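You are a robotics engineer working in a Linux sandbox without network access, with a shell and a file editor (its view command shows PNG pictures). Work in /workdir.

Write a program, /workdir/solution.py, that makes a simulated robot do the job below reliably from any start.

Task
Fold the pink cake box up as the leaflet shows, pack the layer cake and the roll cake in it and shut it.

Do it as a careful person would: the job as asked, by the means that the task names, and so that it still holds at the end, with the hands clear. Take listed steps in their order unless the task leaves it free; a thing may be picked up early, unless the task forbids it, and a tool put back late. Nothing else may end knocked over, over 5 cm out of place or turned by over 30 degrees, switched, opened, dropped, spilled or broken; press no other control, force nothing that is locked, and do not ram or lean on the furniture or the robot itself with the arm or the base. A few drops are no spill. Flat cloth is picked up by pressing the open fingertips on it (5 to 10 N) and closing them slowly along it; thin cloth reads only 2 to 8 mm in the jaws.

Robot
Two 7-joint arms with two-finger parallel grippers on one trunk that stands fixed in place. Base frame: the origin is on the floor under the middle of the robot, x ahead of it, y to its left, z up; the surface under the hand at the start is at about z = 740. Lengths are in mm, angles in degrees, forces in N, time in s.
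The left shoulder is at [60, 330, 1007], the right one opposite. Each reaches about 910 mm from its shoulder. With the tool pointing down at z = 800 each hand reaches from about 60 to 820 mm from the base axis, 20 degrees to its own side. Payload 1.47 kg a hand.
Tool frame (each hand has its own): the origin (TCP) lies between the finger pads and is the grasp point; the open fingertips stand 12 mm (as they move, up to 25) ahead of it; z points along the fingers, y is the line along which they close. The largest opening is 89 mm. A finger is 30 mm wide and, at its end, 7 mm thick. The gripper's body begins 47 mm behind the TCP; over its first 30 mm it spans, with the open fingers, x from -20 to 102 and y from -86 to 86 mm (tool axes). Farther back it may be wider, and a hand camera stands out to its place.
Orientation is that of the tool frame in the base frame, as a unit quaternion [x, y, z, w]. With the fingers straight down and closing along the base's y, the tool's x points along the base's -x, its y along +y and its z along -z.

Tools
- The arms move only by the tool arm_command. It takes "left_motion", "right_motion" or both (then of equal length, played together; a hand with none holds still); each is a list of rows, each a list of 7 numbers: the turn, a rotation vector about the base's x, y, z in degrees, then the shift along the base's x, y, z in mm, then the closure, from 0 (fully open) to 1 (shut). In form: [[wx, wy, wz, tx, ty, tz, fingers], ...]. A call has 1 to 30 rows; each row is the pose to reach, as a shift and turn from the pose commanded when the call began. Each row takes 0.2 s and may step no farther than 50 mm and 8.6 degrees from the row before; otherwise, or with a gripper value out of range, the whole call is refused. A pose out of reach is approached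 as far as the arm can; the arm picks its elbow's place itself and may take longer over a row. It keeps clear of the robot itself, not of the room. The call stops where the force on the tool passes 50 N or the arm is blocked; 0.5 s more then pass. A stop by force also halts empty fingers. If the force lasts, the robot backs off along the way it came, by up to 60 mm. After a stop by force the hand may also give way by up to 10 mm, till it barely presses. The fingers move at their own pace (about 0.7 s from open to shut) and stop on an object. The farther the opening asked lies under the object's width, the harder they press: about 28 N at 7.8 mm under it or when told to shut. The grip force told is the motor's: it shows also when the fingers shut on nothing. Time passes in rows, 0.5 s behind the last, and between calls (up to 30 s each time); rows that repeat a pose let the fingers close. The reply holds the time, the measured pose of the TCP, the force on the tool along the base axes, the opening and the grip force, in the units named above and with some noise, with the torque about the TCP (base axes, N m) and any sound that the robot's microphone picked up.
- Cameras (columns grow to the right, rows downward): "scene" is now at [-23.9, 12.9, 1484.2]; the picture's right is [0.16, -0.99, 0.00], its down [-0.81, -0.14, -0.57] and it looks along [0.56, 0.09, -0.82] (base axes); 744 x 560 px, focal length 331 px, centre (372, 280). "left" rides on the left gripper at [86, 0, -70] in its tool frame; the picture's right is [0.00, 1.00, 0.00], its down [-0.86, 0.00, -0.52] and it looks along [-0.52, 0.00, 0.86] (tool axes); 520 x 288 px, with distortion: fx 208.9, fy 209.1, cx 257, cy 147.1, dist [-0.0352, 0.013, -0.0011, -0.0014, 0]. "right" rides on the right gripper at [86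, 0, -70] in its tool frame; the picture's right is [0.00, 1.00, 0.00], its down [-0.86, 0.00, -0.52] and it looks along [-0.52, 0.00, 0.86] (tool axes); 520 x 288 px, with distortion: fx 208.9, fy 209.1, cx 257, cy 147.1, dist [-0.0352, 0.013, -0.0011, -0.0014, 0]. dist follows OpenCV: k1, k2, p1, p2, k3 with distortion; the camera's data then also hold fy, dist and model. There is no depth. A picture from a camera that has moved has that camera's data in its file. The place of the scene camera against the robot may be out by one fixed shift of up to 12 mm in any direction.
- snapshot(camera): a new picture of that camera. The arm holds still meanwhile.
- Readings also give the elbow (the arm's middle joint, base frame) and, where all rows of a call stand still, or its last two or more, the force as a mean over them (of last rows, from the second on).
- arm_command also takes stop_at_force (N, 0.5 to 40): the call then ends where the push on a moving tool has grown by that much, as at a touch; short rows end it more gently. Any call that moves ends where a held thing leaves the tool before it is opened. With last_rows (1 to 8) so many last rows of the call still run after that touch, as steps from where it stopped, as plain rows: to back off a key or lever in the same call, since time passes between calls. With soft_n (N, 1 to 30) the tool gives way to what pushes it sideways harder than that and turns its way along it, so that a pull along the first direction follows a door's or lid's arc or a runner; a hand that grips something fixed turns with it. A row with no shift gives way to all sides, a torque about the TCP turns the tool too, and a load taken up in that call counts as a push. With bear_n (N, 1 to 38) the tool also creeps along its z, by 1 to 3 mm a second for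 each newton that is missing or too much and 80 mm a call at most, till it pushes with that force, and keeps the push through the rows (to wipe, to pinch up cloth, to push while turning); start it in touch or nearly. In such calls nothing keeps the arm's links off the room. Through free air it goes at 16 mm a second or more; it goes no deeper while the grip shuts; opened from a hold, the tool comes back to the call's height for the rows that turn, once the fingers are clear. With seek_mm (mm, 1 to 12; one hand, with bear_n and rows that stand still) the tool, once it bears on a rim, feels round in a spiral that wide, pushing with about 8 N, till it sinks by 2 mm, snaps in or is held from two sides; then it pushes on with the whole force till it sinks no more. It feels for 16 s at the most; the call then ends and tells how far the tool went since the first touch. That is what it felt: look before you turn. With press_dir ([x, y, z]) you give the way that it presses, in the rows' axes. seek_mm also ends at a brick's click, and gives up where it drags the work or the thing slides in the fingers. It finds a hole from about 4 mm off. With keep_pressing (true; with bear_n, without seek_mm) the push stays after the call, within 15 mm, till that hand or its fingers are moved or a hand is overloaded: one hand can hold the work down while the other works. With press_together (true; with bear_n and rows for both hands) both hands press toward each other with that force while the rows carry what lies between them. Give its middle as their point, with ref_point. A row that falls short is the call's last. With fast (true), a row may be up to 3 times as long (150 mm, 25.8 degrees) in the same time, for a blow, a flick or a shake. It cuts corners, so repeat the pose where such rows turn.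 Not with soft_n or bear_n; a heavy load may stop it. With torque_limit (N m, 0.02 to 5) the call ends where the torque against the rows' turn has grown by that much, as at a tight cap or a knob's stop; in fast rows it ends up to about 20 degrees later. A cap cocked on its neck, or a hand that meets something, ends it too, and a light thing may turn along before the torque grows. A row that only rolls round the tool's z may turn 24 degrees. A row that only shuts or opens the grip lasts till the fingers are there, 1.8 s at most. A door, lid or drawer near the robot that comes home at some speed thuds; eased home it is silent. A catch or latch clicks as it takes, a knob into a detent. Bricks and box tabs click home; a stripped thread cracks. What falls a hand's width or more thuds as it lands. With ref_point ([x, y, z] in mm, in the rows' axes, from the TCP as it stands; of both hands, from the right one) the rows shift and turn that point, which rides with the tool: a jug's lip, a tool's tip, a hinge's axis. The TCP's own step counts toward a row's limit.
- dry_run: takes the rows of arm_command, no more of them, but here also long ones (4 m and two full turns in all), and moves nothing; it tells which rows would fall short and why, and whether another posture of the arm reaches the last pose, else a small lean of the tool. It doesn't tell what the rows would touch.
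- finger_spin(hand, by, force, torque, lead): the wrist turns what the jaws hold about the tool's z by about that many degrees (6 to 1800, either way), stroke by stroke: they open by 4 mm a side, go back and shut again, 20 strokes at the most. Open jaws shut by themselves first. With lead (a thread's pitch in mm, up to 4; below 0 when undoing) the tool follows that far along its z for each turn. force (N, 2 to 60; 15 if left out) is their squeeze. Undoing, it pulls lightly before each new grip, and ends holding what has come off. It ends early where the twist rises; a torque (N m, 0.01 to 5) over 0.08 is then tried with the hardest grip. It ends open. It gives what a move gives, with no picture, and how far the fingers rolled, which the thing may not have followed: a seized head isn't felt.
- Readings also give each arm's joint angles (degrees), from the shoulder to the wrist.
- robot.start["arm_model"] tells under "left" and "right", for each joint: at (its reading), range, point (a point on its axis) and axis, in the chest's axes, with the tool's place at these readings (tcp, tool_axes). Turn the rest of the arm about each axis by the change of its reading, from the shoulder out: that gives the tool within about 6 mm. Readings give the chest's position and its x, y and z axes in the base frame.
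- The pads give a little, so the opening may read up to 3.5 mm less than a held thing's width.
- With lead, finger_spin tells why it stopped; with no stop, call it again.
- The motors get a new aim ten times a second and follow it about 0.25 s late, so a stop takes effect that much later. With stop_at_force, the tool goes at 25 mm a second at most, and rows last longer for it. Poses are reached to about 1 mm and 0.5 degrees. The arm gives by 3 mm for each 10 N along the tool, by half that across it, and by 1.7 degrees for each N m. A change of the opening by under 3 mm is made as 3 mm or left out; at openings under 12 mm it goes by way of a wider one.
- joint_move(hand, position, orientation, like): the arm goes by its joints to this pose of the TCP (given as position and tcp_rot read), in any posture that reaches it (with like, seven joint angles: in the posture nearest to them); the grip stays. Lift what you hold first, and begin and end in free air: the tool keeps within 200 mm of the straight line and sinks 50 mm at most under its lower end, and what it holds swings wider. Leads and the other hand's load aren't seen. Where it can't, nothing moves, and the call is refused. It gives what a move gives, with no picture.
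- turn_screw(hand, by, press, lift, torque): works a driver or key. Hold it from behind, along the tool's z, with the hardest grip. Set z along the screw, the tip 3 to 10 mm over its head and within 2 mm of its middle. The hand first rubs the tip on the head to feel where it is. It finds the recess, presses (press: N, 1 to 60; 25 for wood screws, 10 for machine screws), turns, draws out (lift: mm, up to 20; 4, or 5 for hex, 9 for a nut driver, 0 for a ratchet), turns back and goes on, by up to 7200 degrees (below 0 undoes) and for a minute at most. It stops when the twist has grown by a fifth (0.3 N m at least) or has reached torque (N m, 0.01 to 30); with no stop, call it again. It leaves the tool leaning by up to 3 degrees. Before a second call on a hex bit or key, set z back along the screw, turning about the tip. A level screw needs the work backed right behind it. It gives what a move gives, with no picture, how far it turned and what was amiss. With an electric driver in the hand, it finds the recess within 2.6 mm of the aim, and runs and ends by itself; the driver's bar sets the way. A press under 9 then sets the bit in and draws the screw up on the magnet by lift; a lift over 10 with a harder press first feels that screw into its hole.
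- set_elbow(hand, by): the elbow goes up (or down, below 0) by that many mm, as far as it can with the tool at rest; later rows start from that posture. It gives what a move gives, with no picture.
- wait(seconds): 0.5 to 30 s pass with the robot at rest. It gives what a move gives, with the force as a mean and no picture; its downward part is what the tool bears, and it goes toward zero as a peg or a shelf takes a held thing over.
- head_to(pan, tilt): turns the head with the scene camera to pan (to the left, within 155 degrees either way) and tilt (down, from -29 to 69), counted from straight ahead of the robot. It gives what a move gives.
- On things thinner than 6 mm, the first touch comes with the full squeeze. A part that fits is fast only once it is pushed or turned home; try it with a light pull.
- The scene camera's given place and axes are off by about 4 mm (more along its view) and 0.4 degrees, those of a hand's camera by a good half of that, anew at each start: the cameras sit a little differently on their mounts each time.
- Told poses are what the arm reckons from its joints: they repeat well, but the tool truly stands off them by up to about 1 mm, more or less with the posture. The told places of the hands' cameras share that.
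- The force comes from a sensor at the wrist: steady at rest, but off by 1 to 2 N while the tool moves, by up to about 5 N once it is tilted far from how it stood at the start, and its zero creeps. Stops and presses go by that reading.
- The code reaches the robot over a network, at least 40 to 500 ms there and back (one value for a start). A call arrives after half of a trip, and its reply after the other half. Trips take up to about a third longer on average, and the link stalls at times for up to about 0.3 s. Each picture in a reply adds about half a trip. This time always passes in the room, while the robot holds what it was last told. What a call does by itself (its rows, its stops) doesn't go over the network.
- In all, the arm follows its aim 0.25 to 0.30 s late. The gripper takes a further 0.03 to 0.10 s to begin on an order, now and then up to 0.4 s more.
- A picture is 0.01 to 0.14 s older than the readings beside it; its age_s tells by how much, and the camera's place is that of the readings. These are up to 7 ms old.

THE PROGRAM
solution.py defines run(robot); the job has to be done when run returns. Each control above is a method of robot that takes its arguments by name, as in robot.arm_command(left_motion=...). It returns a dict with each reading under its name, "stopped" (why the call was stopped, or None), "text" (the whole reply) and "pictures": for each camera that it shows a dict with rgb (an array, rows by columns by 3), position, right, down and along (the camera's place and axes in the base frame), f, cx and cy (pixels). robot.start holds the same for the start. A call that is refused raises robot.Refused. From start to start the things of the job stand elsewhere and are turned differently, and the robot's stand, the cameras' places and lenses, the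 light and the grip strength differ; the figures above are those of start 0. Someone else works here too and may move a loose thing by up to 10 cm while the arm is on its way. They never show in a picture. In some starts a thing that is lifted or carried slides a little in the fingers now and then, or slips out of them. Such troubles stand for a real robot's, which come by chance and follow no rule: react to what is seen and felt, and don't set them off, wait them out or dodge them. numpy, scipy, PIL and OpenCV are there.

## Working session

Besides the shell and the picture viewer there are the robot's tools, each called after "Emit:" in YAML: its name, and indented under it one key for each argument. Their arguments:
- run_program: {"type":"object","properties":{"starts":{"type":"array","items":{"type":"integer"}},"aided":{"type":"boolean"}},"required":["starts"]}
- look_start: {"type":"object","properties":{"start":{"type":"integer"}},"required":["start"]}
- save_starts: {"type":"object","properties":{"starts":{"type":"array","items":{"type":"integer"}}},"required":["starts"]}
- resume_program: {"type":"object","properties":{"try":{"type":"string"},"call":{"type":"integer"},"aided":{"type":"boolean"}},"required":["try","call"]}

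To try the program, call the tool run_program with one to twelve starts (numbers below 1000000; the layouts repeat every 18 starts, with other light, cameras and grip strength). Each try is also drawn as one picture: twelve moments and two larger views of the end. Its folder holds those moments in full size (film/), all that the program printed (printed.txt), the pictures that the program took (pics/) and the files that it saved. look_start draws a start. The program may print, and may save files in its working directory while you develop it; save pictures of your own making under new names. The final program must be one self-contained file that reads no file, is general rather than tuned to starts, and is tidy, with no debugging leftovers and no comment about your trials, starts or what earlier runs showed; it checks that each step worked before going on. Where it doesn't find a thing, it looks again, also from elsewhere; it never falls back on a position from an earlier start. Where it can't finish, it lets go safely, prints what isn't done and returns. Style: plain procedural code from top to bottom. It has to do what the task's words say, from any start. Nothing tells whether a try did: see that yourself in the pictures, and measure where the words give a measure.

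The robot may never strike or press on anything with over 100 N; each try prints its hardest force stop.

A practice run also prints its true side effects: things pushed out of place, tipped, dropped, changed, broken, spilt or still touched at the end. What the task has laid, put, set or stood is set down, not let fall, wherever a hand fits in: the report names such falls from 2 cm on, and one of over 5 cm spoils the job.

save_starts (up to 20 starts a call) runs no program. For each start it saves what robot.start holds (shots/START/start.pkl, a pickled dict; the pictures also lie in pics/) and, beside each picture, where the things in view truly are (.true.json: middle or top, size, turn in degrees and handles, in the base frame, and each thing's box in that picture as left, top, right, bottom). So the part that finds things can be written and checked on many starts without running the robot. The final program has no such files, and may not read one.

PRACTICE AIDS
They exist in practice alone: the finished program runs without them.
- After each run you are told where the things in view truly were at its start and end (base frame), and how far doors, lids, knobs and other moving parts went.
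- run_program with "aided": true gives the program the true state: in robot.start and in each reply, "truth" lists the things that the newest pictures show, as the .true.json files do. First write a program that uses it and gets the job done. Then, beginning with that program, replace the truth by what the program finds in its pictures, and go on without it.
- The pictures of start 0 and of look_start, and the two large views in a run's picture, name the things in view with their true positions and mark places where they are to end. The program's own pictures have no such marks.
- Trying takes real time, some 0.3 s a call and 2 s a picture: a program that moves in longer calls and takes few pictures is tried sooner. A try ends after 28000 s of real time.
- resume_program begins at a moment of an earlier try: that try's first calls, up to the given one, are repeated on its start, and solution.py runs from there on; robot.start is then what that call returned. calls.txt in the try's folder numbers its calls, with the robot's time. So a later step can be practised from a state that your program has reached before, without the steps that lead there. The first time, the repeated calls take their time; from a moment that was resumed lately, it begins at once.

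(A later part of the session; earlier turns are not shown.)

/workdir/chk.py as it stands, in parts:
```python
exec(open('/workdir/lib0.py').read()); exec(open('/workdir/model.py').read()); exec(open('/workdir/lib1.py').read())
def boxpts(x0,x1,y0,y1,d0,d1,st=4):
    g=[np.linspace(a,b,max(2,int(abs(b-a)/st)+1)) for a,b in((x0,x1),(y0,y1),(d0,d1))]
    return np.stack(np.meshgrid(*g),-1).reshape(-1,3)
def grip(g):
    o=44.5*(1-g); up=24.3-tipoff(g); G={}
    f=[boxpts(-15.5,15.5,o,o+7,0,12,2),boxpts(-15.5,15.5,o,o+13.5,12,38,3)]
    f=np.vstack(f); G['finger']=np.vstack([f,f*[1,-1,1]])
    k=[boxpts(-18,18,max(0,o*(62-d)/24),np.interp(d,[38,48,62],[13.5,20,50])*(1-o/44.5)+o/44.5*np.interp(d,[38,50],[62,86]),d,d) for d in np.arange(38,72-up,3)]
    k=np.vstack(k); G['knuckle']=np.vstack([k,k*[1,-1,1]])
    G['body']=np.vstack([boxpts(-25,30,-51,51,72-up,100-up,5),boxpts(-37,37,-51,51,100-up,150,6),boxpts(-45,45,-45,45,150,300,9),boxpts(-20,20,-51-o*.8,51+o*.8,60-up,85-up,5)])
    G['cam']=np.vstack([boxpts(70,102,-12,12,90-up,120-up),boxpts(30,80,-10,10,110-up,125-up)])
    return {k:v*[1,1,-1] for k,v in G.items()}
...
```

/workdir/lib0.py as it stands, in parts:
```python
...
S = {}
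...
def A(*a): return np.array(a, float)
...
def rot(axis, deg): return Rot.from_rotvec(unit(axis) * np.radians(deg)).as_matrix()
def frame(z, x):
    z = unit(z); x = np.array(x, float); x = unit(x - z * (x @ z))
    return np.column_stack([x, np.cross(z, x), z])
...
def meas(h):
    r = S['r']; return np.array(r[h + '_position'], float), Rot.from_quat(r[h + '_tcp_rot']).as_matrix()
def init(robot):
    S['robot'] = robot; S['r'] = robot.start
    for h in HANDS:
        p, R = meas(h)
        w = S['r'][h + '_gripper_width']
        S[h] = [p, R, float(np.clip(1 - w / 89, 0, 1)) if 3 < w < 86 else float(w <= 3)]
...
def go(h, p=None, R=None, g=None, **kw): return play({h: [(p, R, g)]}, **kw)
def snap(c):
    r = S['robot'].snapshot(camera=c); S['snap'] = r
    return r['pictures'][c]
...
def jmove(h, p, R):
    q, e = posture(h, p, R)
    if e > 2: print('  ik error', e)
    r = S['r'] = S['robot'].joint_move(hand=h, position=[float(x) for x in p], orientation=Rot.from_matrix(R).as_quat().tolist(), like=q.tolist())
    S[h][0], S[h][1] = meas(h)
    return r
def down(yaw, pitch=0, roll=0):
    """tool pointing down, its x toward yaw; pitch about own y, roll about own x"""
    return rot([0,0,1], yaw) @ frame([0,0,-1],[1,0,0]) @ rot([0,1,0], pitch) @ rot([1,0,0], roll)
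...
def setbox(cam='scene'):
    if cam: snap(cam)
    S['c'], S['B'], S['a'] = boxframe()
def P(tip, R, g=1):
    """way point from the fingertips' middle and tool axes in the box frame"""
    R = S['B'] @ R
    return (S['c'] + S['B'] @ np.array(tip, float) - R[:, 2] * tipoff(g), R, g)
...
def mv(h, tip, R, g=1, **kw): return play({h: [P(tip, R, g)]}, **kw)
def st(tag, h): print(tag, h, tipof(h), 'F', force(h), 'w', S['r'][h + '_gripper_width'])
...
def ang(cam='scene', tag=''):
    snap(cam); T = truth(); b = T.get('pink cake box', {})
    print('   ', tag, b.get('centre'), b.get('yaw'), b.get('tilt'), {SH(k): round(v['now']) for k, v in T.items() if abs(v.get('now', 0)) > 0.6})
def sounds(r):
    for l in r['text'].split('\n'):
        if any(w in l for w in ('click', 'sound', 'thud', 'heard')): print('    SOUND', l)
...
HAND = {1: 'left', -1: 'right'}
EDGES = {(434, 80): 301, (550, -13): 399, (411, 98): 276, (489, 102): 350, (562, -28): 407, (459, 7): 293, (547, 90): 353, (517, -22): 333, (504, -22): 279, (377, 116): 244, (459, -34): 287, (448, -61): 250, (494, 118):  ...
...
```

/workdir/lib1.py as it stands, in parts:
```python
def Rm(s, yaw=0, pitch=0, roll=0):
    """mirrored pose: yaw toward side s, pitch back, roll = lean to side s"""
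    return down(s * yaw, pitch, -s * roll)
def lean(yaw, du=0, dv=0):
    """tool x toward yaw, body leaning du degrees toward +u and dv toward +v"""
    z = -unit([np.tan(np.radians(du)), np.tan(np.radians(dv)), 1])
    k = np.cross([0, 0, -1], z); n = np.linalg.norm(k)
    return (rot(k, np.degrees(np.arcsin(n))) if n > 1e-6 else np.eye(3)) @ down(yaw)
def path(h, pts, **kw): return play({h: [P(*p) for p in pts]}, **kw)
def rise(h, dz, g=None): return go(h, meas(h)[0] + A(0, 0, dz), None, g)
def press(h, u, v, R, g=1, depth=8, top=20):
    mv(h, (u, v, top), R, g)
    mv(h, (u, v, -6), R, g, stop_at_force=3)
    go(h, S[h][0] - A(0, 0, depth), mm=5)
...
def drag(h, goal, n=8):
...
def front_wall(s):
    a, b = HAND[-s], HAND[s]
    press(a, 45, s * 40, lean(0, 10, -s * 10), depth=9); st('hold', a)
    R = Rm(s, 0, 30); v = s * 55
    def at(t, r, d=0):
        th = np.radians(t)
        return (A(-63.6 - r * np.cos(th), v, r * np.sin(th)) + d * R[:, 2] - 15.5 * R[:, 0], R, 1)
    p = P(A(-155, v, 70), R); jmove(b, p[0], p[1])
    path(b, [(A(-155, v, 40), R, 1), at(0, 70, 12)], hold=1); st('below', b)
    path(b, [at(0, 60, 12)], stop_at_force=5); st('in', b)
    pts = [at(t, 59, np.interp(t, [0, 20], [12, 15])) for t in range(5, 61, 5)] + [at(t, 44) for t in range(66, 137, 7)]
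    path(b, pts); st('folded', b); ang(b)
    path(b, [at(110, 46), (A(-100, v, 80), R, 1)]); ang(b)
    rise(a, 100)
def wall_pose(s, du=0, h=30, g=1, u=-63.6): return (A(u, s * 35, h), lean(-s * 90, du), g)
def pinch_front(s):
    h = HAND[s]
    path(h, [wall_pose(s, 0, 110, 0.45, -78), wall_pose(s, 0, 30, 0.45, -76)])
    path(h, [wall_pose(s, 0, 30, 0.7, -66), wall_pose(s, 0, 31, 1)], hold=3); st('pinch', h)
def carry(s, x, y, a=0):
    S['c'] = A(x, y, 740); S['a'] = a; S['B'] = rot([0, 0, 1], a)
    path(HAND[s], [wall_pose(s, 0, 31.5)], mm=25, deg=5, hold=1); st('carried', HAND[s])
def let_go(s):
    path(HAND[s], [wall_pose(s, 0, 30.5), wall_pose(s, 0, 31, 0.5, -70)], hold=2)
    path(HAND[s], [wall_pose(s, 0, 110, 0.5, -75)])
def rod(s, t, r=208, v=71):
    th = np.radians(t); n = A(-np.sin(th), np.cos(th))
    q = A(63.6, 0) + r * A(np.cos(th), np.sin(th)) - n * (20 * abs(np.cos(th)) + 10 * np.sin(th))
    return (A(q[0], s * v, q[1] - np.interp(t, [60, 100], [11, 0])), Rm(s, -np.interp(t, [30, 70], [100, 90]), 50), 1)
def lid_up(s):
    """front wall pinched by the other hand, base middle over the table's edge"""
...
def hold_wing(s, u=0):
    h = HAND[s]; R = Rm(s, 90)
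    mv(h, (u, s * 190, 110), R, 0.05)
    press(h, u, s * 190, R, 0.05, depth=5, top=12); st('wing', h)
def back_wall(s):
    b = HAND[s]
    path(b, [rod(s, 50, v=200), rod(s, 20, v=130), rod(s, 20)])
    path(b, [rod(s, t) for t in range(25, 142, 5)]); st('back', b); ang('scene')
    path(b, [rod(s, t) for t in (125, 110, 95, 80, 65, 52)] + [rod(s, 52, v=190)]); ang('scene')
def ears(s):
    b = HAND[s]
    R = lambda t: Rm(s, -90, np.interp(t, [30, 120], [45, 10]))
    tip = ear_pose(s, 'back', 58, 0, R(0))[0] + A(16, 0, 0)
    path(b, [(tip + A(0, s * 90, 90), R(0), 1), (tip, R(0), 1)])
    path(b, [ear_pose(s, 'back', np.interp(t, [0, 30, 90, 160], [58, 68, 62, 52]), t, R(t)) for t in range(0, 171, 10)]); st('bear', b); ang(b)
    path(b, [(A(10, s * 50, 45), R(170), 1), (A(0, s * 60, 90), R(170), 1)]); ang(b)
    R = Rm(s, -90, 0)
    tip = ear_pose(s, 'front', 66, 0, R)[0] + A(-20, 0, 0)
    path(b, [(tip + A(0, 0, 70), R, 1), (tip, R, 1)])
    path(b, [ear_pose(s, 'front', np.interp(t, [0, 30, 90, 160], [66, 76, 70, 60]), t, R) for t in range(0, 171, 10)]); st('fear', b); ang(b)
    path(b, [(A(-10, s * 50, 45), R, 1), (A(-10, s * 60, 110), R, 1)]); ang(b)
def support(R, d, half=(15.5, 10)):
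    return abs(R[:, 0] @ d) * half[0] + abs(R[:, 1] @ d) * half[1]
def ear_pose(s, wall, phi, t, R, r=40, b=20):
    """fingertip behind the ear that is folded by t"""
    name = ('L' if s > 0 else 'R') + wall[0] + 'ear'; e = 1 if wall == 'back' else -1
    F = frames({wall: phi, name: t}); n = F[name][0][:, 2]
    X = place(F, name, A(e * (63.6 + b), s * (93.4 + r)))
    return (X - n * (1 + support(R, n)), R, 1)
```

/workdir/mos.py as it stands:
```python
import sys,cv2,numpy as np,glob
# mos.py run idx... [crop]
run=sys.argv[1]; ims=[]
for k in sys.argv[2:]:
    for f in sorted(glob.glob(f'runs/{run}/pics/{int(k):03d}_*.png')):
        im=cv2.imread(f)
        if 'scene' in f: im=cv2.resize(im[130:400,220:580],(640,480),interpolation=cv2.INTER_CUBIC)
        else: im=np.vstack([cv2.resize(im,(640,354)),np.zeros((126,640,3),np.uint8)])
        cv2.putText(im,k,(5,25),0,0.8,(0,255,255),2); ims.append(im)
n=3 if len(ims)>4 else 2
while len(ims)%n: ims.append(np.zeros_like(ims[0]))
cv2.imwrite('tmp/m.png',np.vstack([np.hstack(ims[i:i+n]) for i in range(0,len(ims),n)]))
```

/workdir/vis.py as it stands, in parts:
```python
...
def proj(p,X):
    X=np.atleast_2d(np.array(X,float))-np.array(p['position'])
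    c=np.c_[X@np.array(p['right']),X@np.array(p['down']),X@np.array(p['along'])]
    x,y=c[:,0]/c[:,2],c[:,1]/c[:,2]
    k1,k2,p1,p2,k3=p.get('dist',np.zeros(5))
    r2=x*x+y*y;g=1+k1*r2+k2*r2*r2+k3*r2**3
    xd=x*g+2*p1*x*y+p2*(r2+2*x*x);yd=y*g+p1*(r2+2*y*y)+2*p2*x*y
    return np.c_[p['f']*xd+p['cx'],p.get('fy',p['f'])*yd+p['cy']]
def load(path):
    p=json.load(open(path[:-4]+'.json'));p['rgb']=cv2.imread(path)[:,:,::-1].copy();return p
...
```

```bash
cd /workdir; cat > tmp/g.py <<'EOF'
import sys,glob; sys.path.insert(0,'/workdir')
from vis import *
fs=sorted(glob.glob('runs/021_start1/pics/*_left.png'))[1:]
ims=[]
for f in fs:
    p=load(f); s=2
    xs=np.arange(450-130,450+130,1/s); zs=np.arange(880+330,880-40,-1/s)
    Z,X=np.meshgrid(zs,xs,indexing='ij')
    uv=proj(p,np.c_[X.ravel(),np.full(X.size,-120),Z.ravel()]).reshape(*X.shape,2).astype(np.float32)
    im=cv2.remap(p['rgb'],uv[...,0],uv[...,1],cv2.INTER_CUBIC)[:,:,::-1].copy()
    for d in range(0,350,25):
        y=int((880+330-(880-24.3+d))*s); cv2.line(im,(0,y),(12,y),(0,255,255),1); cv2.putText(im,str(d),(14,y+4),0,0.4,(0,255,255),1)
    for x in range(-125,126,25):
        for y in range(0,740,25): cv2.circle(im,(int((x+130)*s),y),1,(0,0,255),-1)
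    ims.append(im)
cv2.imwrite('tmp/m.png',np.hstack(ims))
EOF
python3 tmp/g.py
```

```text
Traceback (most recent call last):
  File "/workdir/tmp/g.py", line 16, in <module>
    cv2.imwrite('tmp/m.png',np.hstack(ims))
                            ~~~~~~~~~^^^^^
ValueError: need at least one array to concatenate
```

View /workdir/tmp/m.png

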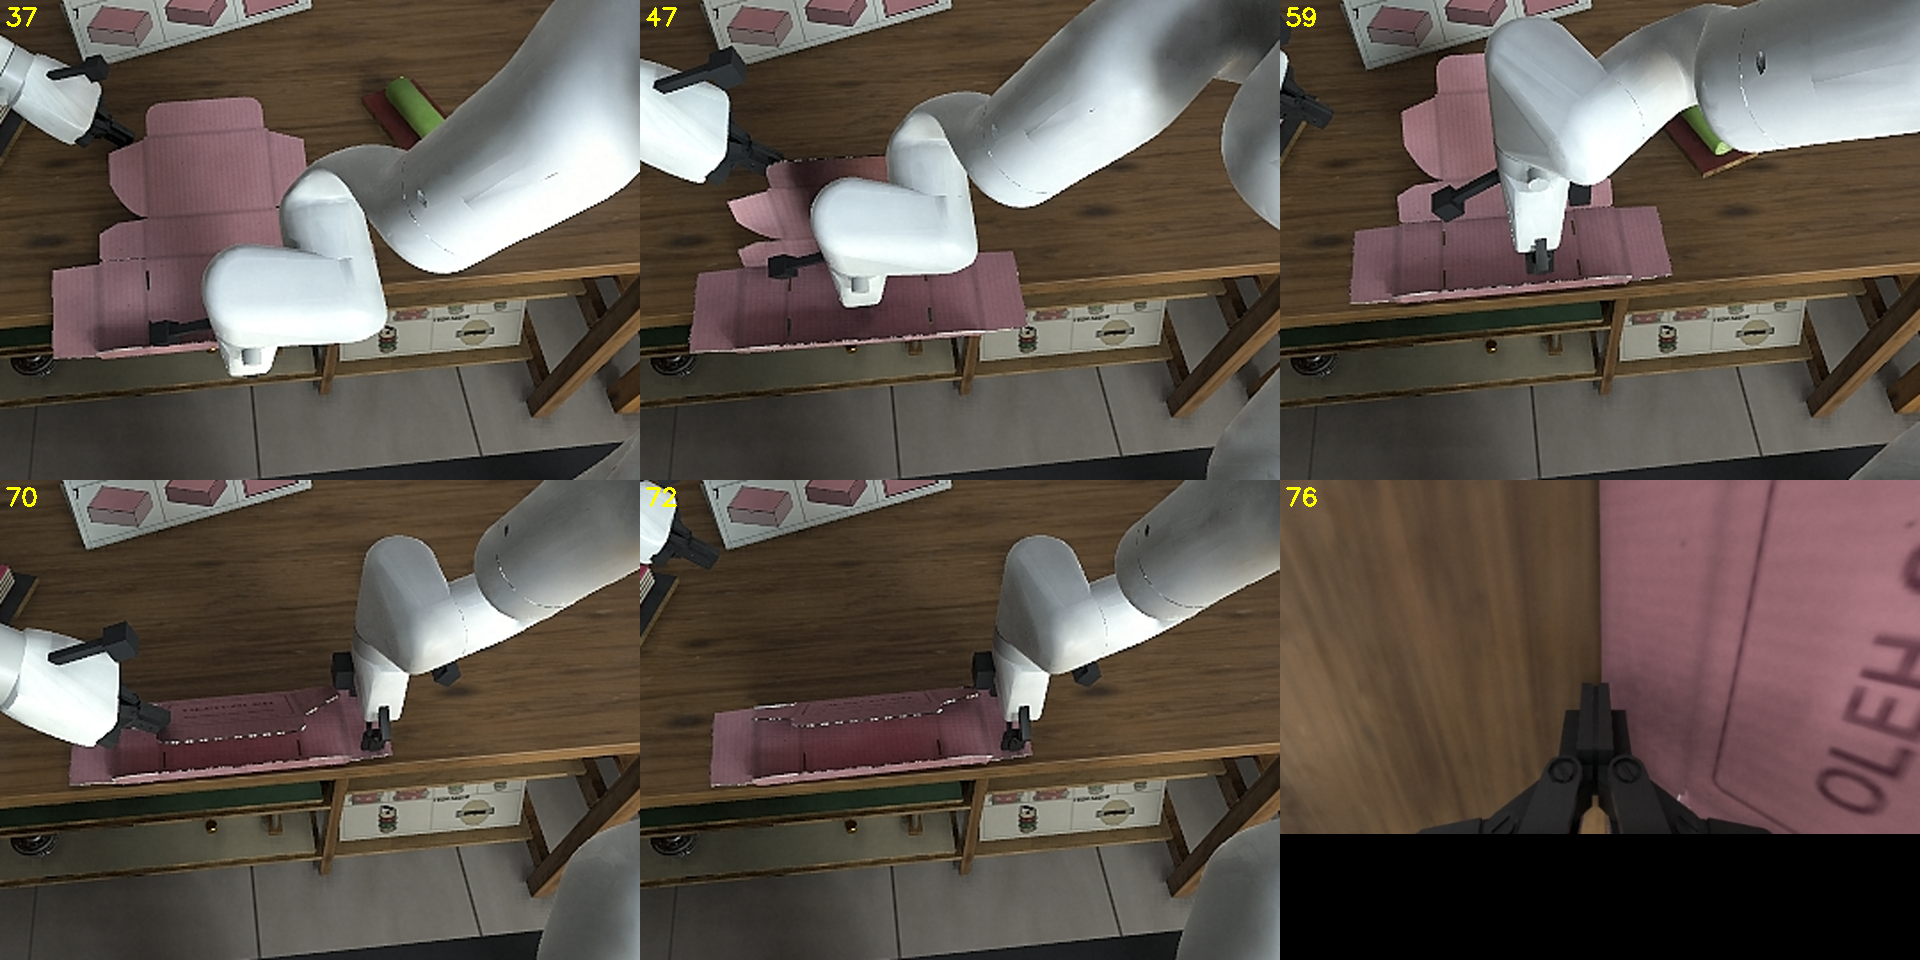

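```bash
cd /workdir; cat > e12.py <<'EOF'
def run(robot):
    init(robot)
    Rl = frame([0, -np.cos(np.radians(40)), -np.sin(np.radians(40))], [0, 0, -1])
    jmove('right', A(450, -120, 880), down(0))
    jmove('left', A(450, 130, 1020), Rl)
    go('right', None, None, 1, hold=5); p = snap('left'); print(p['position'], p['along'], meas('right')[0])
    go('right', None, down(90), 1); snap('left')
    go('right', None, None, 0, hold=5); snap('left')
    go('right', None, down(0), 0, hold=1); snap('left')
EOF
cat lib0.py e12.py > solution.py; sed -i 's/021_start1/022_start1/' tmp/g.py
```

```text
(no output)
```

Emit:
run_program:
  starts: [1]
  aided: true

```text
start 1: the program ran to its end; ended at 17 s after 10 calls; force stops 0; side effects: none; picture: runs/022_start1/film.png
truly, at the start (base frame, mm): pink cake box middle [550.0, -13.0, 741.0], turned -92.0 degrees; layer cake middle [731.0, 365.0, 769.0], turned -19.0 degrees; pink cake box inside top [554.0, -13.0, 742.0], turned -92.0 degrees; roll cake middle [679.0, -310.0, 769.0], turned -159.0 degrees
truly, at the end (base frame, mm): pink cake box middle [550.0, -13.0, 741.0], turned -92.0 degrees; layer cake middle [731.0, 365.0, 769.0], turned -19.0 degrees; pink cake box inside top [554.0, -13.0, 742.0], turned -92.0 degrees; roll cake middle [679.0, -310.0, 769.0], turned -159.0 degrees; pink cake box right front ear middle [454.0, -131.0, 741.0], turned to -0.0 degrees (shut 90.0, open 0.0); pink cake box right outer wall middle [545.0, -138.0, 741.0], turned to 0.0 degrees (shut 90.0, open 0.0); pink cake box right wall top middle [544.0, -169.0, 741.0], turned to 0.0 degrees (shut 90.0, open 0.0); pink cake box front wall middle [458.0, -9.0, 741.0], turned to 0.0 degrees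 (shut 90.0, open 0.0); pink cake box right inner wall middle [542.0, -200.0, 741.0], turned to 0.0 degrees (shut 90.0, open 0.0); pink cake box right back ear middle [636.0, -138.0, 741.0], turned to 0.0 degrees (shut 90.0, open 0.0); pink cake box back wall middle [642.0, -16.0, 741.0], turned to -0.0 degrees (shut 90.0, open 0.0); pink cake box left front ear middle [464.0, 112.0, 741.0], turned to -0.0 degrees (shut 90.0, open 0.0); pink cake box left outer wall middle [555.0, 112.0, 741.0], turned to 0.0 degrees (shut 90.0, open 0.0); pink cake box left wall top middle [556.0, 143.0, 741.0], turned to 0.0 degrees (shut 90.0, open 0.0); pink cake box left inner wall middle [557.0, 174.0, 741.0], turned to 0.0 degrees (shut 90.0, open 0.0); pink cake box right lid wing middle [732.0, -129.0, 741.0], turned to 0.0 degrees (shut 90.0, open 0.0)
truly, parts that move: pink cake box right front ear turns from 90 (shut) to 0 (open) degrees: -0 at the start, -0 to -0 on the way, -0 at the end; pink cake box right outer wall turns from 90 (shut) to 0 (open) degrees: 0 at the start, 0 to 0 on the way, 0 at the end; pink cake box right wall top turns from 90 (shut) to 0 (open) degrees: 0 at the start, 0 to 0 on the way, 0 at the end; pink cake box front wall turns from 90 (shut) to 0 (open) degrees: 0 at the start, 0 to 0 on the way, 0 at the end; pink cake box right inner wall turns from 90 (shut) to 0 (open) degrees: 0 at the start, 0 to 0 on the way, 0 at the end; pink cake box right back ear turns from 90 (shut) to 0 (open) degrees: 0 at the start, 0 to 0 on the way, 0 at the end; pink cake box back wall turns from 90 (shut) to 0 (open) degrees: -0 at the start, -0 to -0 on the way, -0 at the end; pink cake box left front ear turns from 90 (shut) to 0 (open) degrees: -0 at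 the start, -0 to -0 on the way, -0 at the end
[450.1 239.5 999.2] [ 0.  -1.  -0.2] [ 449.7 -119.9  879.7]
```

```bash
cd /workdir; python3 tmp/g.py
```

```text
(no output)
```

View /workdir/tmp/m.png

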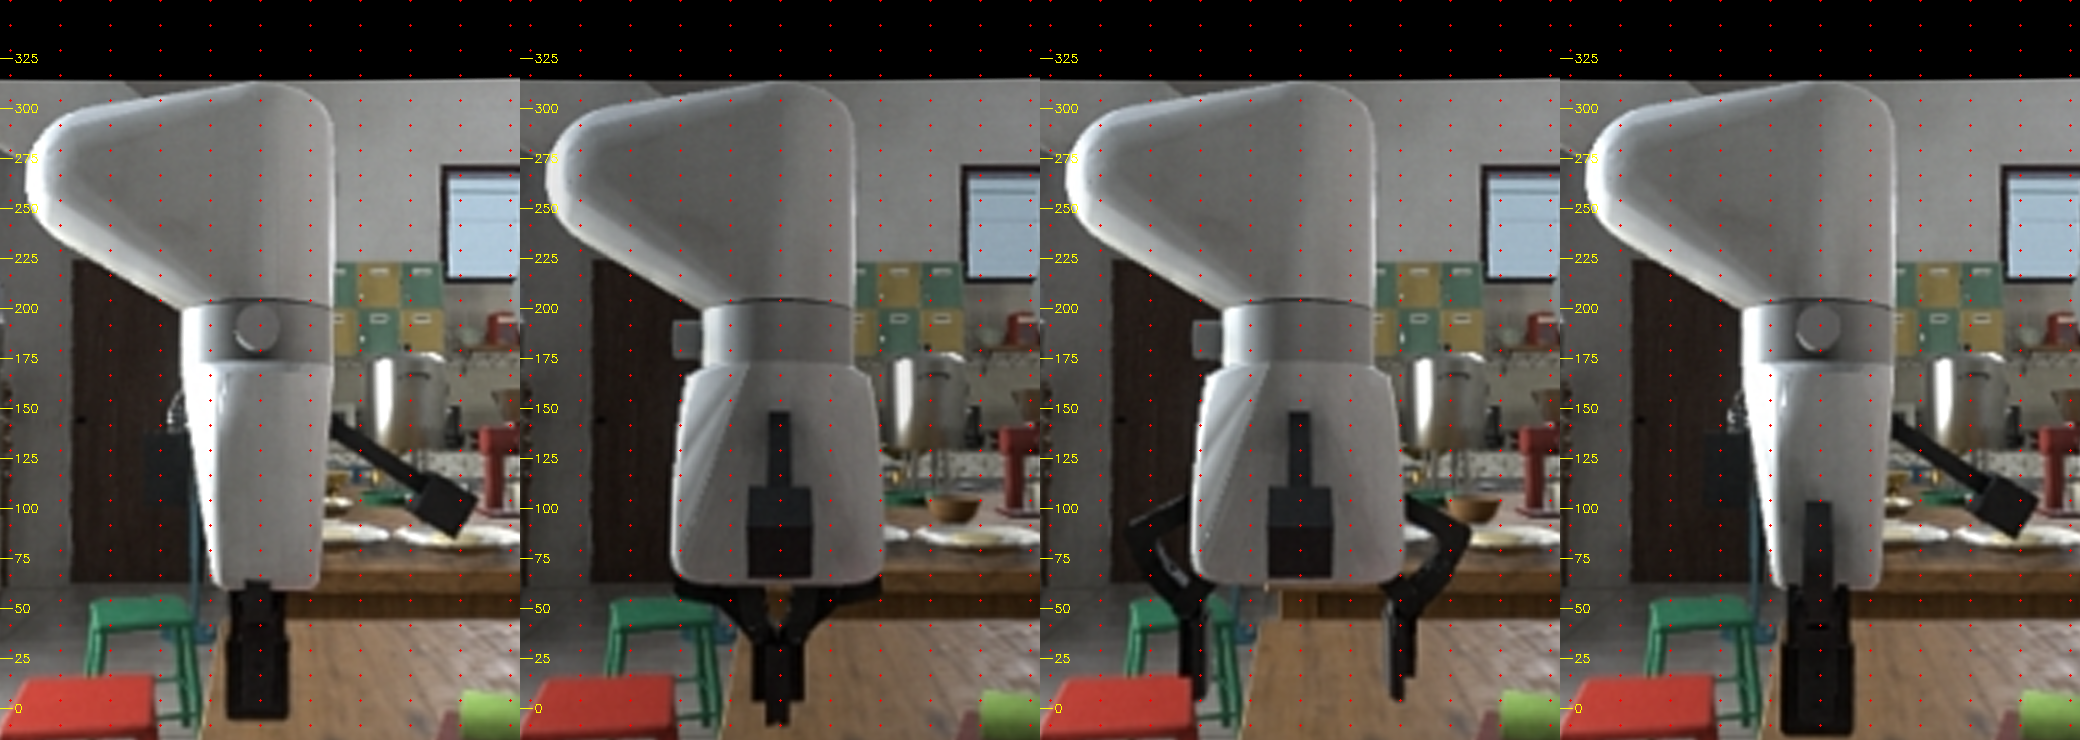

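```bash
cd /workdir
python3 - <<'EOF'
s=open('chk.py').read()
s=s.replace("G['cam']=np.vstack([boxpts(70,102,-12,12,90-up,120-up),boxpts(30,80,-10,10,110-up,125-up)])","G['cam']=np.vstack([boxpts(74,106,-14,14,90-up,125-up),boxpts(36,60,-6,6,130-up,150-up),boxpts(60,80,-6,6,115-up,135-up)]); G['block']=boxpts(-60,-28,-16,16,105-up,148-up)")
open('chk.py','w').write(s)
s=open('lib1.py').read()
s=s.replace('''R = Rm(s, 90)
    mv(h, (u, s * 190, 110), R, 0.05)
    press(h, u, s * 190, R, 0.05, depth=5, top=12)''','''R = lean(s * 90, 0, s * 14)
    mv(h, (u, s * 205, 90), R, 0)
    press(h, u, s * 188, R, 0, depth=4.5, top=14)''')
open('lib1.py','w').write(s)
EOF
cat > e13.py <<'EOF'
def run(robot):
    init(robot); setbox()
    mv('right', (-40, -190, 130), down(0), 0)
    hold_wing(-1); back_wall(1); ears(1)
    rise('right', 110); mv('left', (0, 190, 130), down(0), 0); setbox()
    hold_wing(1); mv('right', (100, -260, 130), down(0), 1); ears(-1); ang('scene')
EOF
cat lib0.py model.py lib1.py e13.py > solution.py
```

```text
(no output)
```

Emit:
resume_program:
  try: "runs/020_start1"
  call: 50
  aided: true

```text
start 1: the program ran to its end; ended at 149 s after 40 calls; force stops 0; side effects: cake box left inner is still touched; picture: runs/023_start1/film.png
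truly, at the start (base frame, mm): pink cake box middle [550.0, -13.0, 741.0], turned -92.0 degrees; layer cake middle [731.0, 365.0, 769.0], turned -19.0 degrees; pink cake box inside top [554.0, -13.0, 742.0], turned -92.0 degrees; roll cake middle [679.0, -310.0, 769.0], turned -159.0 degrees
truly, at the end (base frame, mm): pink cake box middle [437.0, 20.0, 741.0], turned -100.0 degrees; layer cake middle [731.0, 365.0, 769.0], turned -19.0 degrees; pink cake box inside top [441.0, 20.0, 742.0], turned -100.0 degrees; roll cake middle [679.0, -310.0, 769.0], turned -159.0 degrees; pink cake box left inner wall middle [469.0, 205.0, 741.0], turned to 0.2 degrees (shut 90.0, open 0.0); pink cake box left wall top middle [464.0, 174.0, 741.0], turned to -0.2 degrees (shut 90.0, open 0.0); pink cake box left outer wall middle [458.0, 144.0, 741.0], turned to -0.0 degrees (shut 90.0, open 0.0); pink cake box left front ear middle [401.0, 124.0, 779.0], turned to 85.4 degrees (shut 90.0, open 0.0); pink cake box left back ear middle [524.0, 103.0, 779.0], turned to 85.2 degrees (shut 90.0, open 0.0); pink cake box right back ear middle [502.0, -114.0, 755.0], turned to -1.1 degrees (shut 90.0, open 0.0); pink cake box right outer wall middle [416.0, -103.0, 741.0], turned to 0.0 degrees (shut 90.0, open 0.0); pink cake box back wall middle [524.0, 5.0, 756.0], turned to 31.9 degrees (shut 90.0, open 0.0); pink cake box right lid wing middle [584.0, -116.0, 805.0], turned to 0.1 degrees (shut 90.0, open 0.0); pink cake box right wall top middle [410.0, -134.0, 741.0], turned to -0.1 degrees (shut 90.0, open 0.0); pink cake box lid middle [601.0, -8.0, 804.0], turned to -1.1 degrees (shut 90.0, open 0.0); pink cake box right front ear middle [340.0, -86.0, 765.0], turned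 to 0.1 degrees (shut 90.0, open 0.0)
truly, parts that move: pink cake box left front ear turns from 90 (shut) to 0 (open) degrees: -0 at the start, -0 to 166.7 on the way, 85.4 at the end; pink cake box left inner wall turns from 90 (shut) to 0 (open) degrees: 0 at the start, 0 to 0.2 on the way, 0.2 at the end; pink cake box left wall top turns from 90 (shut) to 0 (open) degrees: 0 at the start, -0.2 to 0 on the way, -0.2 at the end; pink cake box left outer wall turns from 90 (shut) to 0 (open) degrees: 0 at the start, 0 to 0.1 on the way, -0 at the end; pink cake box front wall turns from 90 (shut) to 0 (open) degrees: 0 at the start, 0 to 134.9 on the way, 59.7 at the end; pink cake box left back ear turns from 90 (shut) to 0 (open) degrees: 0 at the start, 0 to 164.8 on the way, 85.2 at the end; pink cake box back wall turns from 90 (shut) to 0 (open) degrees: -0 at the start, -1.5 to 89.1 on the way, 31.9 at the end; pink cake box lid turns from 90 (shut) to 0 (open) degrees: 0 at the start, -1.2 to 8.6 on the way, -1.1 at the end
wing right [   0.1 -188.4    5.4] F [-2.9 -0.2  8.9] w 89.3
back left [-82.   71.9 150.5] F [0.4 0.8 0.6] w 0.0
     [472.0, -1.0, 745.0] -90.0 2 {'RO_wall': 2, 'RB_ear': -2, 'T_flap': 1, 'lid': 8, 'F_wall': 68}
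     [472.0, -1.0, 741.0] -90.0 0 {'RB_ear': -1, 'F_wall': 68, 'B_wall': 58, 'T_flap': 1}
bear left [62.1 57.  27.4] F [-0.1  0.3  0.4] w 0.0
     [472.0, -1.0, 741.0] -90.0 0 {'LB_ear': 165, 'B_wall': 50, 'RB_ear': -1}
     [472.0, -1.0, 741.0] -90.0 0 {'LB_ear': 86, 'RB_ear': -1, 'F_wall': 68, 'B_wall': 50}
fear left [-58.1  57.1  28.2] F [0.4 0.5 0.3] w 0.0
     [474.0, -1.0, 741.0] -90.0 0 {'LF_ear': 167, 'F_wall': 60, 'RB_ear': -1, 'LB_ear': 86, 'B_wall': 50}
     [474.0, -1.0, 741.0] -90.0 0 {'RB_ear': -1, 'LF_ear': 86, 'LB_ear': 86, 'F_wall': 60, 'B_wall': 50}
wing left [ -0.8 188.7   5. ] F [-3.3  1.   9.8] w 89.3
bear right [ 62.6 -55.4  26.2] F [0.  0.2 0.4] w 0.0
     [437.0, 20.0, 741.0] -100.0 0 {'RB_ear': -1, 'B_wall': 22, 'lid': -1, 'LF_ear': 85, 'LB_ear': 85, 'T_flap': 1}
     [437.0, 20.0, 741.0] -100.0 0 {'LF_ear': 85, 'LB_ear': 85, 'RB_ear': -1, 'B_wall': 32, 'lid': -1}
fear right [-57.7 -56.4  26.8] F [0.3 0.1 0.2] w 0.0
     [437.0, 20.0, 741.0] -100.0 0 {'LF_ear': 85, 'LB_ear': 85, 'RB_ear': -1, 'F_wall': 60, 'B_wall': 32}
     [437.0, 20.0, 741.0] -100.0 0 {'LF_ear': 85, 'LB_ear': 85, 'RB_ear': -1, 'B_wall': 32, 'lid': -1}
     [437.0, 20.0, 741.0] -100.0 0 {'LF_ear': 85, 'LB_ear': 85, 'RB_ear': -1, 'B_wall': 32, 'lid': -1}
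```

```bash
cd /workdir; cat > e13.py <<'EOF'
def run(robot):
    init(robot); setbox()
    mv('right', (-40, -190, 130), down(0), 0)
    hold_wing(-1); s = 1; b = 'left'
    path(b, [rod(s, 50, v=200), rod(s, 20, v=130), rod(s, 20)])
    path(b, [rod(s, t) for t in range(25, 131, 5)])
    for top, w in ((130, 0), (130, 30), (130, 0), (142, 0), (150, 0)):
        path(b, [rod(s, t) for t in (90, 110, 120, top)], hold=2); st('back', b)
        if w: S['r'] = robot.wait(seconds=w); st('later', b)
        ang('left')
        path(b, [rod(s, t) for t in (125, 110, 95, 80, 65, 50)], hold=2); ang('scene', 'free')
    path(b, [rod(s, 50, v=190)]); rise(b, 60)
    R = Rm(s, 0, 30)
    def at(t, r=44):
        th = np.radians(t); return (A(-63.6 - r * np.cos(th), 45, r * np.sin(th)) - 15.5 * R[:, 0], R, 1)
    path(b, [((-130, 100, 130), R, 1), ((-130, 45, 70), R, 1), at(55)])
    for top in (135, 145, 155, 165):
        path(b, [at(t) for t in np.linspace(70, top, 9)], hold=3); st('front', b); ang('left')
        path(b, [at(t) for t in (130, 110, 90, 70, 60)], hold=2); ang('left', 'free')
EOF
cat lib0.py model.py lib1.py e13.py > solution.py
```

```text
(no output)
```

Emit:
resume_program:
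  try: "runs/020_start1"
  call: 50
  aided: true

```text
start 1: the program ran to its end; ended at 188 s after 48 calls; force stops 1, the hardest at 50 N; side effects: cake box right inner is still touched; picture: runs/024_start1/film.png
truly, at the start (base frame, mm): pink cake box middle [550.0, -13.0, 741.0], turned -92.0 degrees; layer cake middle [731.0, 365.0, 769.0], turned -19.0 degrees; pink cake box inside top [554.0, -13.0, 742.0], turned -92.0 degrees; roll cake middle [679.0, -310.0, 769.0], turned -159.0 degrees
truly, at the end (base frame, mm): pink cake box middle [492.0, -4.0, 741.0], turned -94.0 degrees; layer cake middle [731.0, 365.0, 769.0], turned -19.0 degrees; pink cake box inside top [496.0, -4.0, 742.0], turned -94.0 degrees; roll cake middle [679.0, -310.0, 769.0], turned -159.0 degrees; pink cake box right inner wall middle [479.0, -191.0, 741.0], turned to 0.0 degrees (shut 90.0, open 0.0); pink cake box right wall top middle [481.0, -160.0, 741.0], turned to -0.0 degrees (shut 90.0, open 0.0); pink cake box right outer wall middle [483.0, -128.0, 741.0], turned to -0.0 degrees (shut 90.0, open 0.0); pink cake box front wall middle [425.0, 1.0, 769.0], turned to 83.0 degrees (shut 90.0, open 0.0); pink cake box right front ear middle [416.0, -120.0, 768.0], turned to -0.9 degrees (shut 90.0, open 0.0); pink cake box right back ear middle [556.0, -131.0, 767.0], turned to -1.2 degrees (shut 90.0, open 0.0); pink cake box left front ear middle [434.0, 122.0, 768.0], turned to -0.9 degrees (shut 90.0, open 0.0); pink cake box left outer wall middle [501.0, 121.0, 741.0], turned to 0.0 degrees (shut 90.0, open 0.0); pink cake box right lid wing middle [587.0, -120.0, 857.0], turned to 0.1 degrees (shut 90.0, open 0.0); pink cake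 box left wall top middle [504.0, 152.0, 741.0], turned to 0.1 degrees (shut 90.0, open 0.0); pink cake box left inner wall middle [506.0, 183.0, 741.0], turned to 0.0 degrees (shut 90.0, open 0.0); pink cake box back wall middle [565.0, -9.0, 769.0], turned to 71.0 degrees (shut 90.0, open 0.0)
truly, parts that move: pink cake box front wall turns from 90 (shut) to 0 (open) degrees: 68.2 at the start, 68 to 148.3 on the way, 83 at the end; pink cake box right front ear turns from 90 (shut) to 0 (open) degrees: 0.1 at the start, -12.1 to 0.1 on the way, -0.9 at the end; pink cake box left lid wing turns from 90 (shut) to 0 (open) degrees: 0.1 at the start, 0.1 to 0.1 on the way, 0.1 at the end; pink cake box right outer wall turns from 90 (shut) to 0 (open) degrees: 0.1 at the start, -0 to 1.1 on the way, -0 at the end; pink cake box left back ear turns from 90 (shut) to 0 (open) degrees: 0.1 at the start, -1.2 to 0.1 on the way, -1.2 at the end; pink cake box left front ear turns from 90 (shut) to 0 (open) degrees: -0 at the start, -12.1 to -0 on the way, -0.9 at the end; pink cake box right wall top turns from 90 (shut) to 0 (open) degrees: -0 at the start, -0.1 to 0.3 on the way, -0 at the end; pink cake box back wall turns from 90 (shut) to 0 (open) degrees: 32 at the start, 32 to 74.1 on the way, 71 at the end
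 172.7] F [0.3 1.  1. ] w 0.0
     [472.0, -1.0, 742.0] -90.0 0 {'RB_ear': -1, 'T_flap': 1, 'lid': 6, 'F_wall': 68}
    free [472.0, -1.0, 741.0] -90.0 0 {'RB_ear': -1, 'T_flap': 1, 'lid': 1, 'F_wall': 68, 'B_wall': 59}
back left [-55.   70.9 172.8] F [ 0.3 -0.1  0.8] w 0.0
later left [-54.8  70.9 172.8] F [ 0.4 -0.2  0.6] w 0.0
     [472.0, -1.0, 741.0] -90.0 0 {'RB_ear': -1, 'T_flap': 1, 'lid': 6, 'F_wall': 68}
    free [472.0, -1.0, 741.0] -90.0 0 {'RB_ear': -1, 'T_flap': 1, 'lid': 1, 'F_wall': 68, 'B_wall': 66}
back left [-55.   71.7 172.6] F [0.3 0.  0.5] w 0.0
     [472.0, -1.0, 741.0] -90.0 0 {'RB_ear': -1, 'T_flap': 1, 'lid': 5, 'F_wall': 68}
    free [472.0, -1.0, 741.0] -90.0 0 {'RB_ear': -1, 'T_flap': 1, 'lid': 1, 'F_wall': 68, 'B_wall': 67}
back left [-87.3  71.6 145.4] F [0.1 0.1 0.4] w 0.0
     [472.0, -1.0, 741.0] -90.0 0 {'RB_ear': -1, 'T_flap': 1, 'lid': 6, 'F_wall': 68}
    free [472.0, -1.0, 741.0] -90.0 0 {'RB_ear': -1, 'T_flap': 1, 'lid': 1, 'B_wall': 70, 'F_wall': 68}
back left [-106.5   71.4  123.5] F [ 0.1 -0.2  0.9] w 0.0
     [472.0, -1.0, 741.0] -90.0 0 {'RB_ear': -2, 'T_flap': 1, 'lid': 11, 'F_wall': 68}
    free [472.0, -1.0, 741.0] -90.0 0 {'RB_ear': -1, 'T_flap': 1, 'lid': 1, 'LB_ear': -1, 'B_wall': 74, 'F_wall': 68}
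front left [-47.3  46.4  23.8] F [-0.5 -0.8  1.9] w 0.0
     [474.0, -1.0, 741.0] -90.0 0 {'F_wall': 134, 'RB_ear': -1, 'B_wall': 74, 'LB_ear': -1}
    free [474.0, -1.0, 741.0] -90.0 0 {'F_wall': 73, 'RB_ear': -1, 'B_wall': 74}
front left [-41.8  45.6  18.5] F [-2.4  0.3  4.3] w 0.0
     [475.0, -1.0, 741.0] -90.0 0 {'F_wall': 143, 'LF_ear': -6, 'RF_ear': -6, 'RB_ear': -1, 'B_wall': 74, 'LB_ear': -1}
    free [475.0, -1.0, 741.0] -90.0 0 {'F_wall': 79, 'LF_ear': -1, 'RF_ear': -1, 'RB_ear': -1, 'B_wall': 74}
front left [-37.   45.5  15.2] F [-2.8  1.4 11.4] w 0.0
     [477.0, -2.0, 741.0] -91.0 0 {'F_wall': 148, 'LF_ear': -12, 'RF_ear': -12, 'RB_ear': -1, 'B_wall': 74, 'LB_ear': -1}
    free [477.0, -2.0, 741.0] -91.0 0 {'F_wall': 83, 'RB_ear': -1, 'B_wall': 74}
   stopped: stopped in row 10 (right hand): the force on the tool passed its limit at 50 N (the readings are from after the stop); the commanded pose is now the measured one
front left [-40.   45.2  17.2] F [ 0.4 -0.8  1.1] w 0.0
     [485.0, -2.0, 741.0] -92.0 0 {'F_wall': 135, 'RF_ear': -1, 'LF_ear': -1, 'RB_ear': -1, 'B_wall': 71, 'LB_ear': -1}
    free [492.0, -4.0, 741.0] -94.0 0 {'F_wall': 83, 'RF_ear': -1, 'RB_ear': -1, 'LF_ear': -1, 'B_wall': 71}
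```

```bash
cd /workdir
python3 - <<'EOF'
s=open('lib1.py').read()
s=s.replace("""[at(t, 44) for t in range(66, 137, 7)]
    path(b, pts); st('folded', b); ang(b)
    path(b, [at(110, 46), (A(-100, v, 80), R, 1)]); ang(b)""","""[at(t, 44) for t in np.linspace(66, 148, 14)]
    path(b, pts); st('folded', b); wait(20); ang(b)
    path(b, [at(110, 46), at(75, 50), (A(-100, v, 80), R, 1)]); ang(b)""")
s=s.replace("def wall_pose(s, du=0, h=30, g=1, u=-63.6): return (A(u, s * 35, h), lean(-s * 90, du), g)","def wait(t): S['r'] = S['robot'].wait(seconds=t)\ndef wall_pose(s, du=0, h=30, g=1, u=-63.6): return (A(u, s * 35, h), lean(-s * 90, du), g)")
s=s.replace("0.45, -78), wall_pose(s, 0, 30, 0.45, -76)]","0.45, -70), wall_pose(s, 0, 30, 0.45, -70)]").replace("0.5, -70)], hold=2","0.5, -66)], hold=2").replace("110, 0.5, -75)","110, 0.5, -68)")
a=s.index('def back_wall'); b=s.index('def support')
s=s[:a]+'''def back_wall(s):
    b = HAND[s]
    path(b, [rod(s, 50, v=200), rod(s, 20, v=130), rod(s, 20)])
    path(b, [rod(s, t) for t in range(25, 151, 5)]); wait(25); st('back', b)
    path(b, [rod(s, t) for t in (135, 120, 105, 90, 75, 62)] + [rod(s, 62, v=190)]); ang('scene')
def ears(s):
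    b = HAND[s]
    R = lambda t: Rm(s, -90, np.interp(t, [30, 120], [45, 10]))
    tip = A(114, s * 133, 17)
    path(b, [(tip + A(0, s * 90, 90), R(0), 1), (tip, R(0), 1)])
    path(b, [ear_pose(s, 'back', np.interp(t, [0, 30, 90, 160], [72, 84, 80, 70]), t, R(t)) for t in range(0, 151, 10)]); ang(b)
    path(b, [(A(15, s * 60, 40), R(170), 1), (A(0, s * 60, 90), R(170), 1)])
    R = Rm(s, -90, 0)
    tip = A(-108, s * 133, 20)
    path(b, [(tip + A(0, 0, 70), R, 1), (tip, R, 1)])
    path(b, [ear_pose(s, 'front', np.interp(t, [0, 30, 90, 160], [78, 88, 84, 74]), t, R) for t in range(0, 151, 10)]); ang(b)
    path(b, [(A(-15, s * 60, 40), R, 1), (A(-10, s * 60, 110), R, 1)]); ang(b)
def nudge(s):
    path(HAND[s], [((-10, s * 200, 150), Rm(s, -90, 30), 1), rod(s, 55, v=200), rod(s, 55)] + [rod(s, t) for t in (65, 75, 85, 95, 102, 90, 70)] + [rod(s, 70, v=200)]); ang('scene')
def side_pose(s, m, tilt, w, back=15):
    return (A(-18, s * m[0], m[1]), lean(0, -back, s * tilt), 1 - w / 89)
def raise_pose(s, al):
    lam = np.interp(al, [25, 80], [45, 0]); w = np.interp(al, [30, 80], [0, 36])
    c, n = np.cos(np.radians(lam)), np.sin(np.radians(lam))
    E = A(95.8, 1) + 119.7 * A(np.cos(np.radians(al)), np.sin(np.radians(al)))
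    return side_pose(s, E - 22 * A(n, c) + (14 + w / 2) * A(c, -n), lam, w, np.interp(al, [25, 80], [0, 15]))
def side_wall(s):
    a, b = HAND[-s], HAND[s]
    def grip(h, g, u=-63.6, roll=0):
        return (A(u, -s * 55, h), rot([s, 0, 0], roll + 1e-9) @ lean(-s * 90, 0, -s * 8), g)
    path(a, [grip(110, 0.45, -70), grip(30, 0.45, -70)])
    path(a, [grip(30, 0.7, -66), grip(31, 1)], hold=3); st('pinch', a)
    path(b, [side_pose(s, (260, 110), 45, 0, 0), side_pose(s, (240, 10), 45, 0, 0)])
    path(a, [grip(60, 1, roll=8)], mm=10, deg=3, hold=1); ang('scene')
    path(b, [side_pose(s, (203, 10), 45, 0, 0), raise_pose(s, 20)], mm=15)
    path(a, [grip(30.5, 1)], mm=10, deg=3); ang('scene')
    path(b, [raise_pose(s, al) for al in range(25, 91, 5)]); st('raised', b); ang('scene')
    arc = lambda ga: side_pose(s, A(95, 60) + 36 * A(-np.sin(np.radians(ga)), np.cos(np.radians(ga))) + A(24, 3), 0, 36)
    path(b, [arc(ga) for ga in range(0, 91, 10)]); st('over', b); ang(b)
    path(b, [side_pose(s, (81, 50), 0, 36), side_pose(s, (80, 28), 0, 36)], mm=8); st('down', b); ang(b)
    path(b, [side_pose(s, (84, 22), 0, 28), side_pose(s, (88, 18), 0, 20), side_pose(s, (91, 16), 0, 14)], hold=1); st('near', b); ang(b)
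    sounds(path(b, [side_pose(s, (93.5, 16), 0, 0)], hold=5)); st('shut', b); ang(b)
    sounds(path(b, [side_pose(s, (92, 16), 0, 30)], hold=3)); ang(b)
    path(b, [side_pose(s, (92, 90), 0, 30), side_pose(s, (190, 130), 0, 30)])
    path(a, [grip(31, 0.5, -66)], hold=2); path(a, [grip(110, 0.5, -68)]); ang('scene')
'''+s[b:]
open('lib1.py','w').write(s)
EOF
cat > e11.py <<'EOF'
def run(robot):
    init(robot); setbox()
    edge = min(EDGES.items(), key=lambda kv: np.hypot(kv[0][0] - S['c'][0], kv[0][1] - S['c'][1]))[1]
    s = 1
    jmove('left', A(330, 330, 950), down(-30))
    jmove('right', *P((70, 0, 150), down(0), 0)[:2])
    drag('right', A(edge + 95, 20))
    front_wall(s)
    setbox(); mv('left', (50, 250, 150), down(0))
    pinch_front(-s); carry(-s, edge + 2, 20)
    lid_up(s)
    setbox(); pinch_front(-s); carry(-s, max(380, edge + 72), 0); let_go(-s); setbox()
    mv('right', (-40, -190, 130), down(0), 0)
    hold_wing(-1); back_wall(1); ears(1)
    rise('right', 110); mv('left', (-20, 190, 130), down(0), 0); setbox()
    hold_wing(1); mv('right', (20, -260, 130), down(0), 1); ears(-1); nudge(-1)
    rise('left', 110); mv('left', (-20, 230, 130), down(0), 1); mv('right', (-60, -200, 140), down(0), 0.45); setbox()
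    side_wall(1)
EOF
cat lib0.py model.py lib1.py e11.py > solution.py
```

```text
(no output)
```

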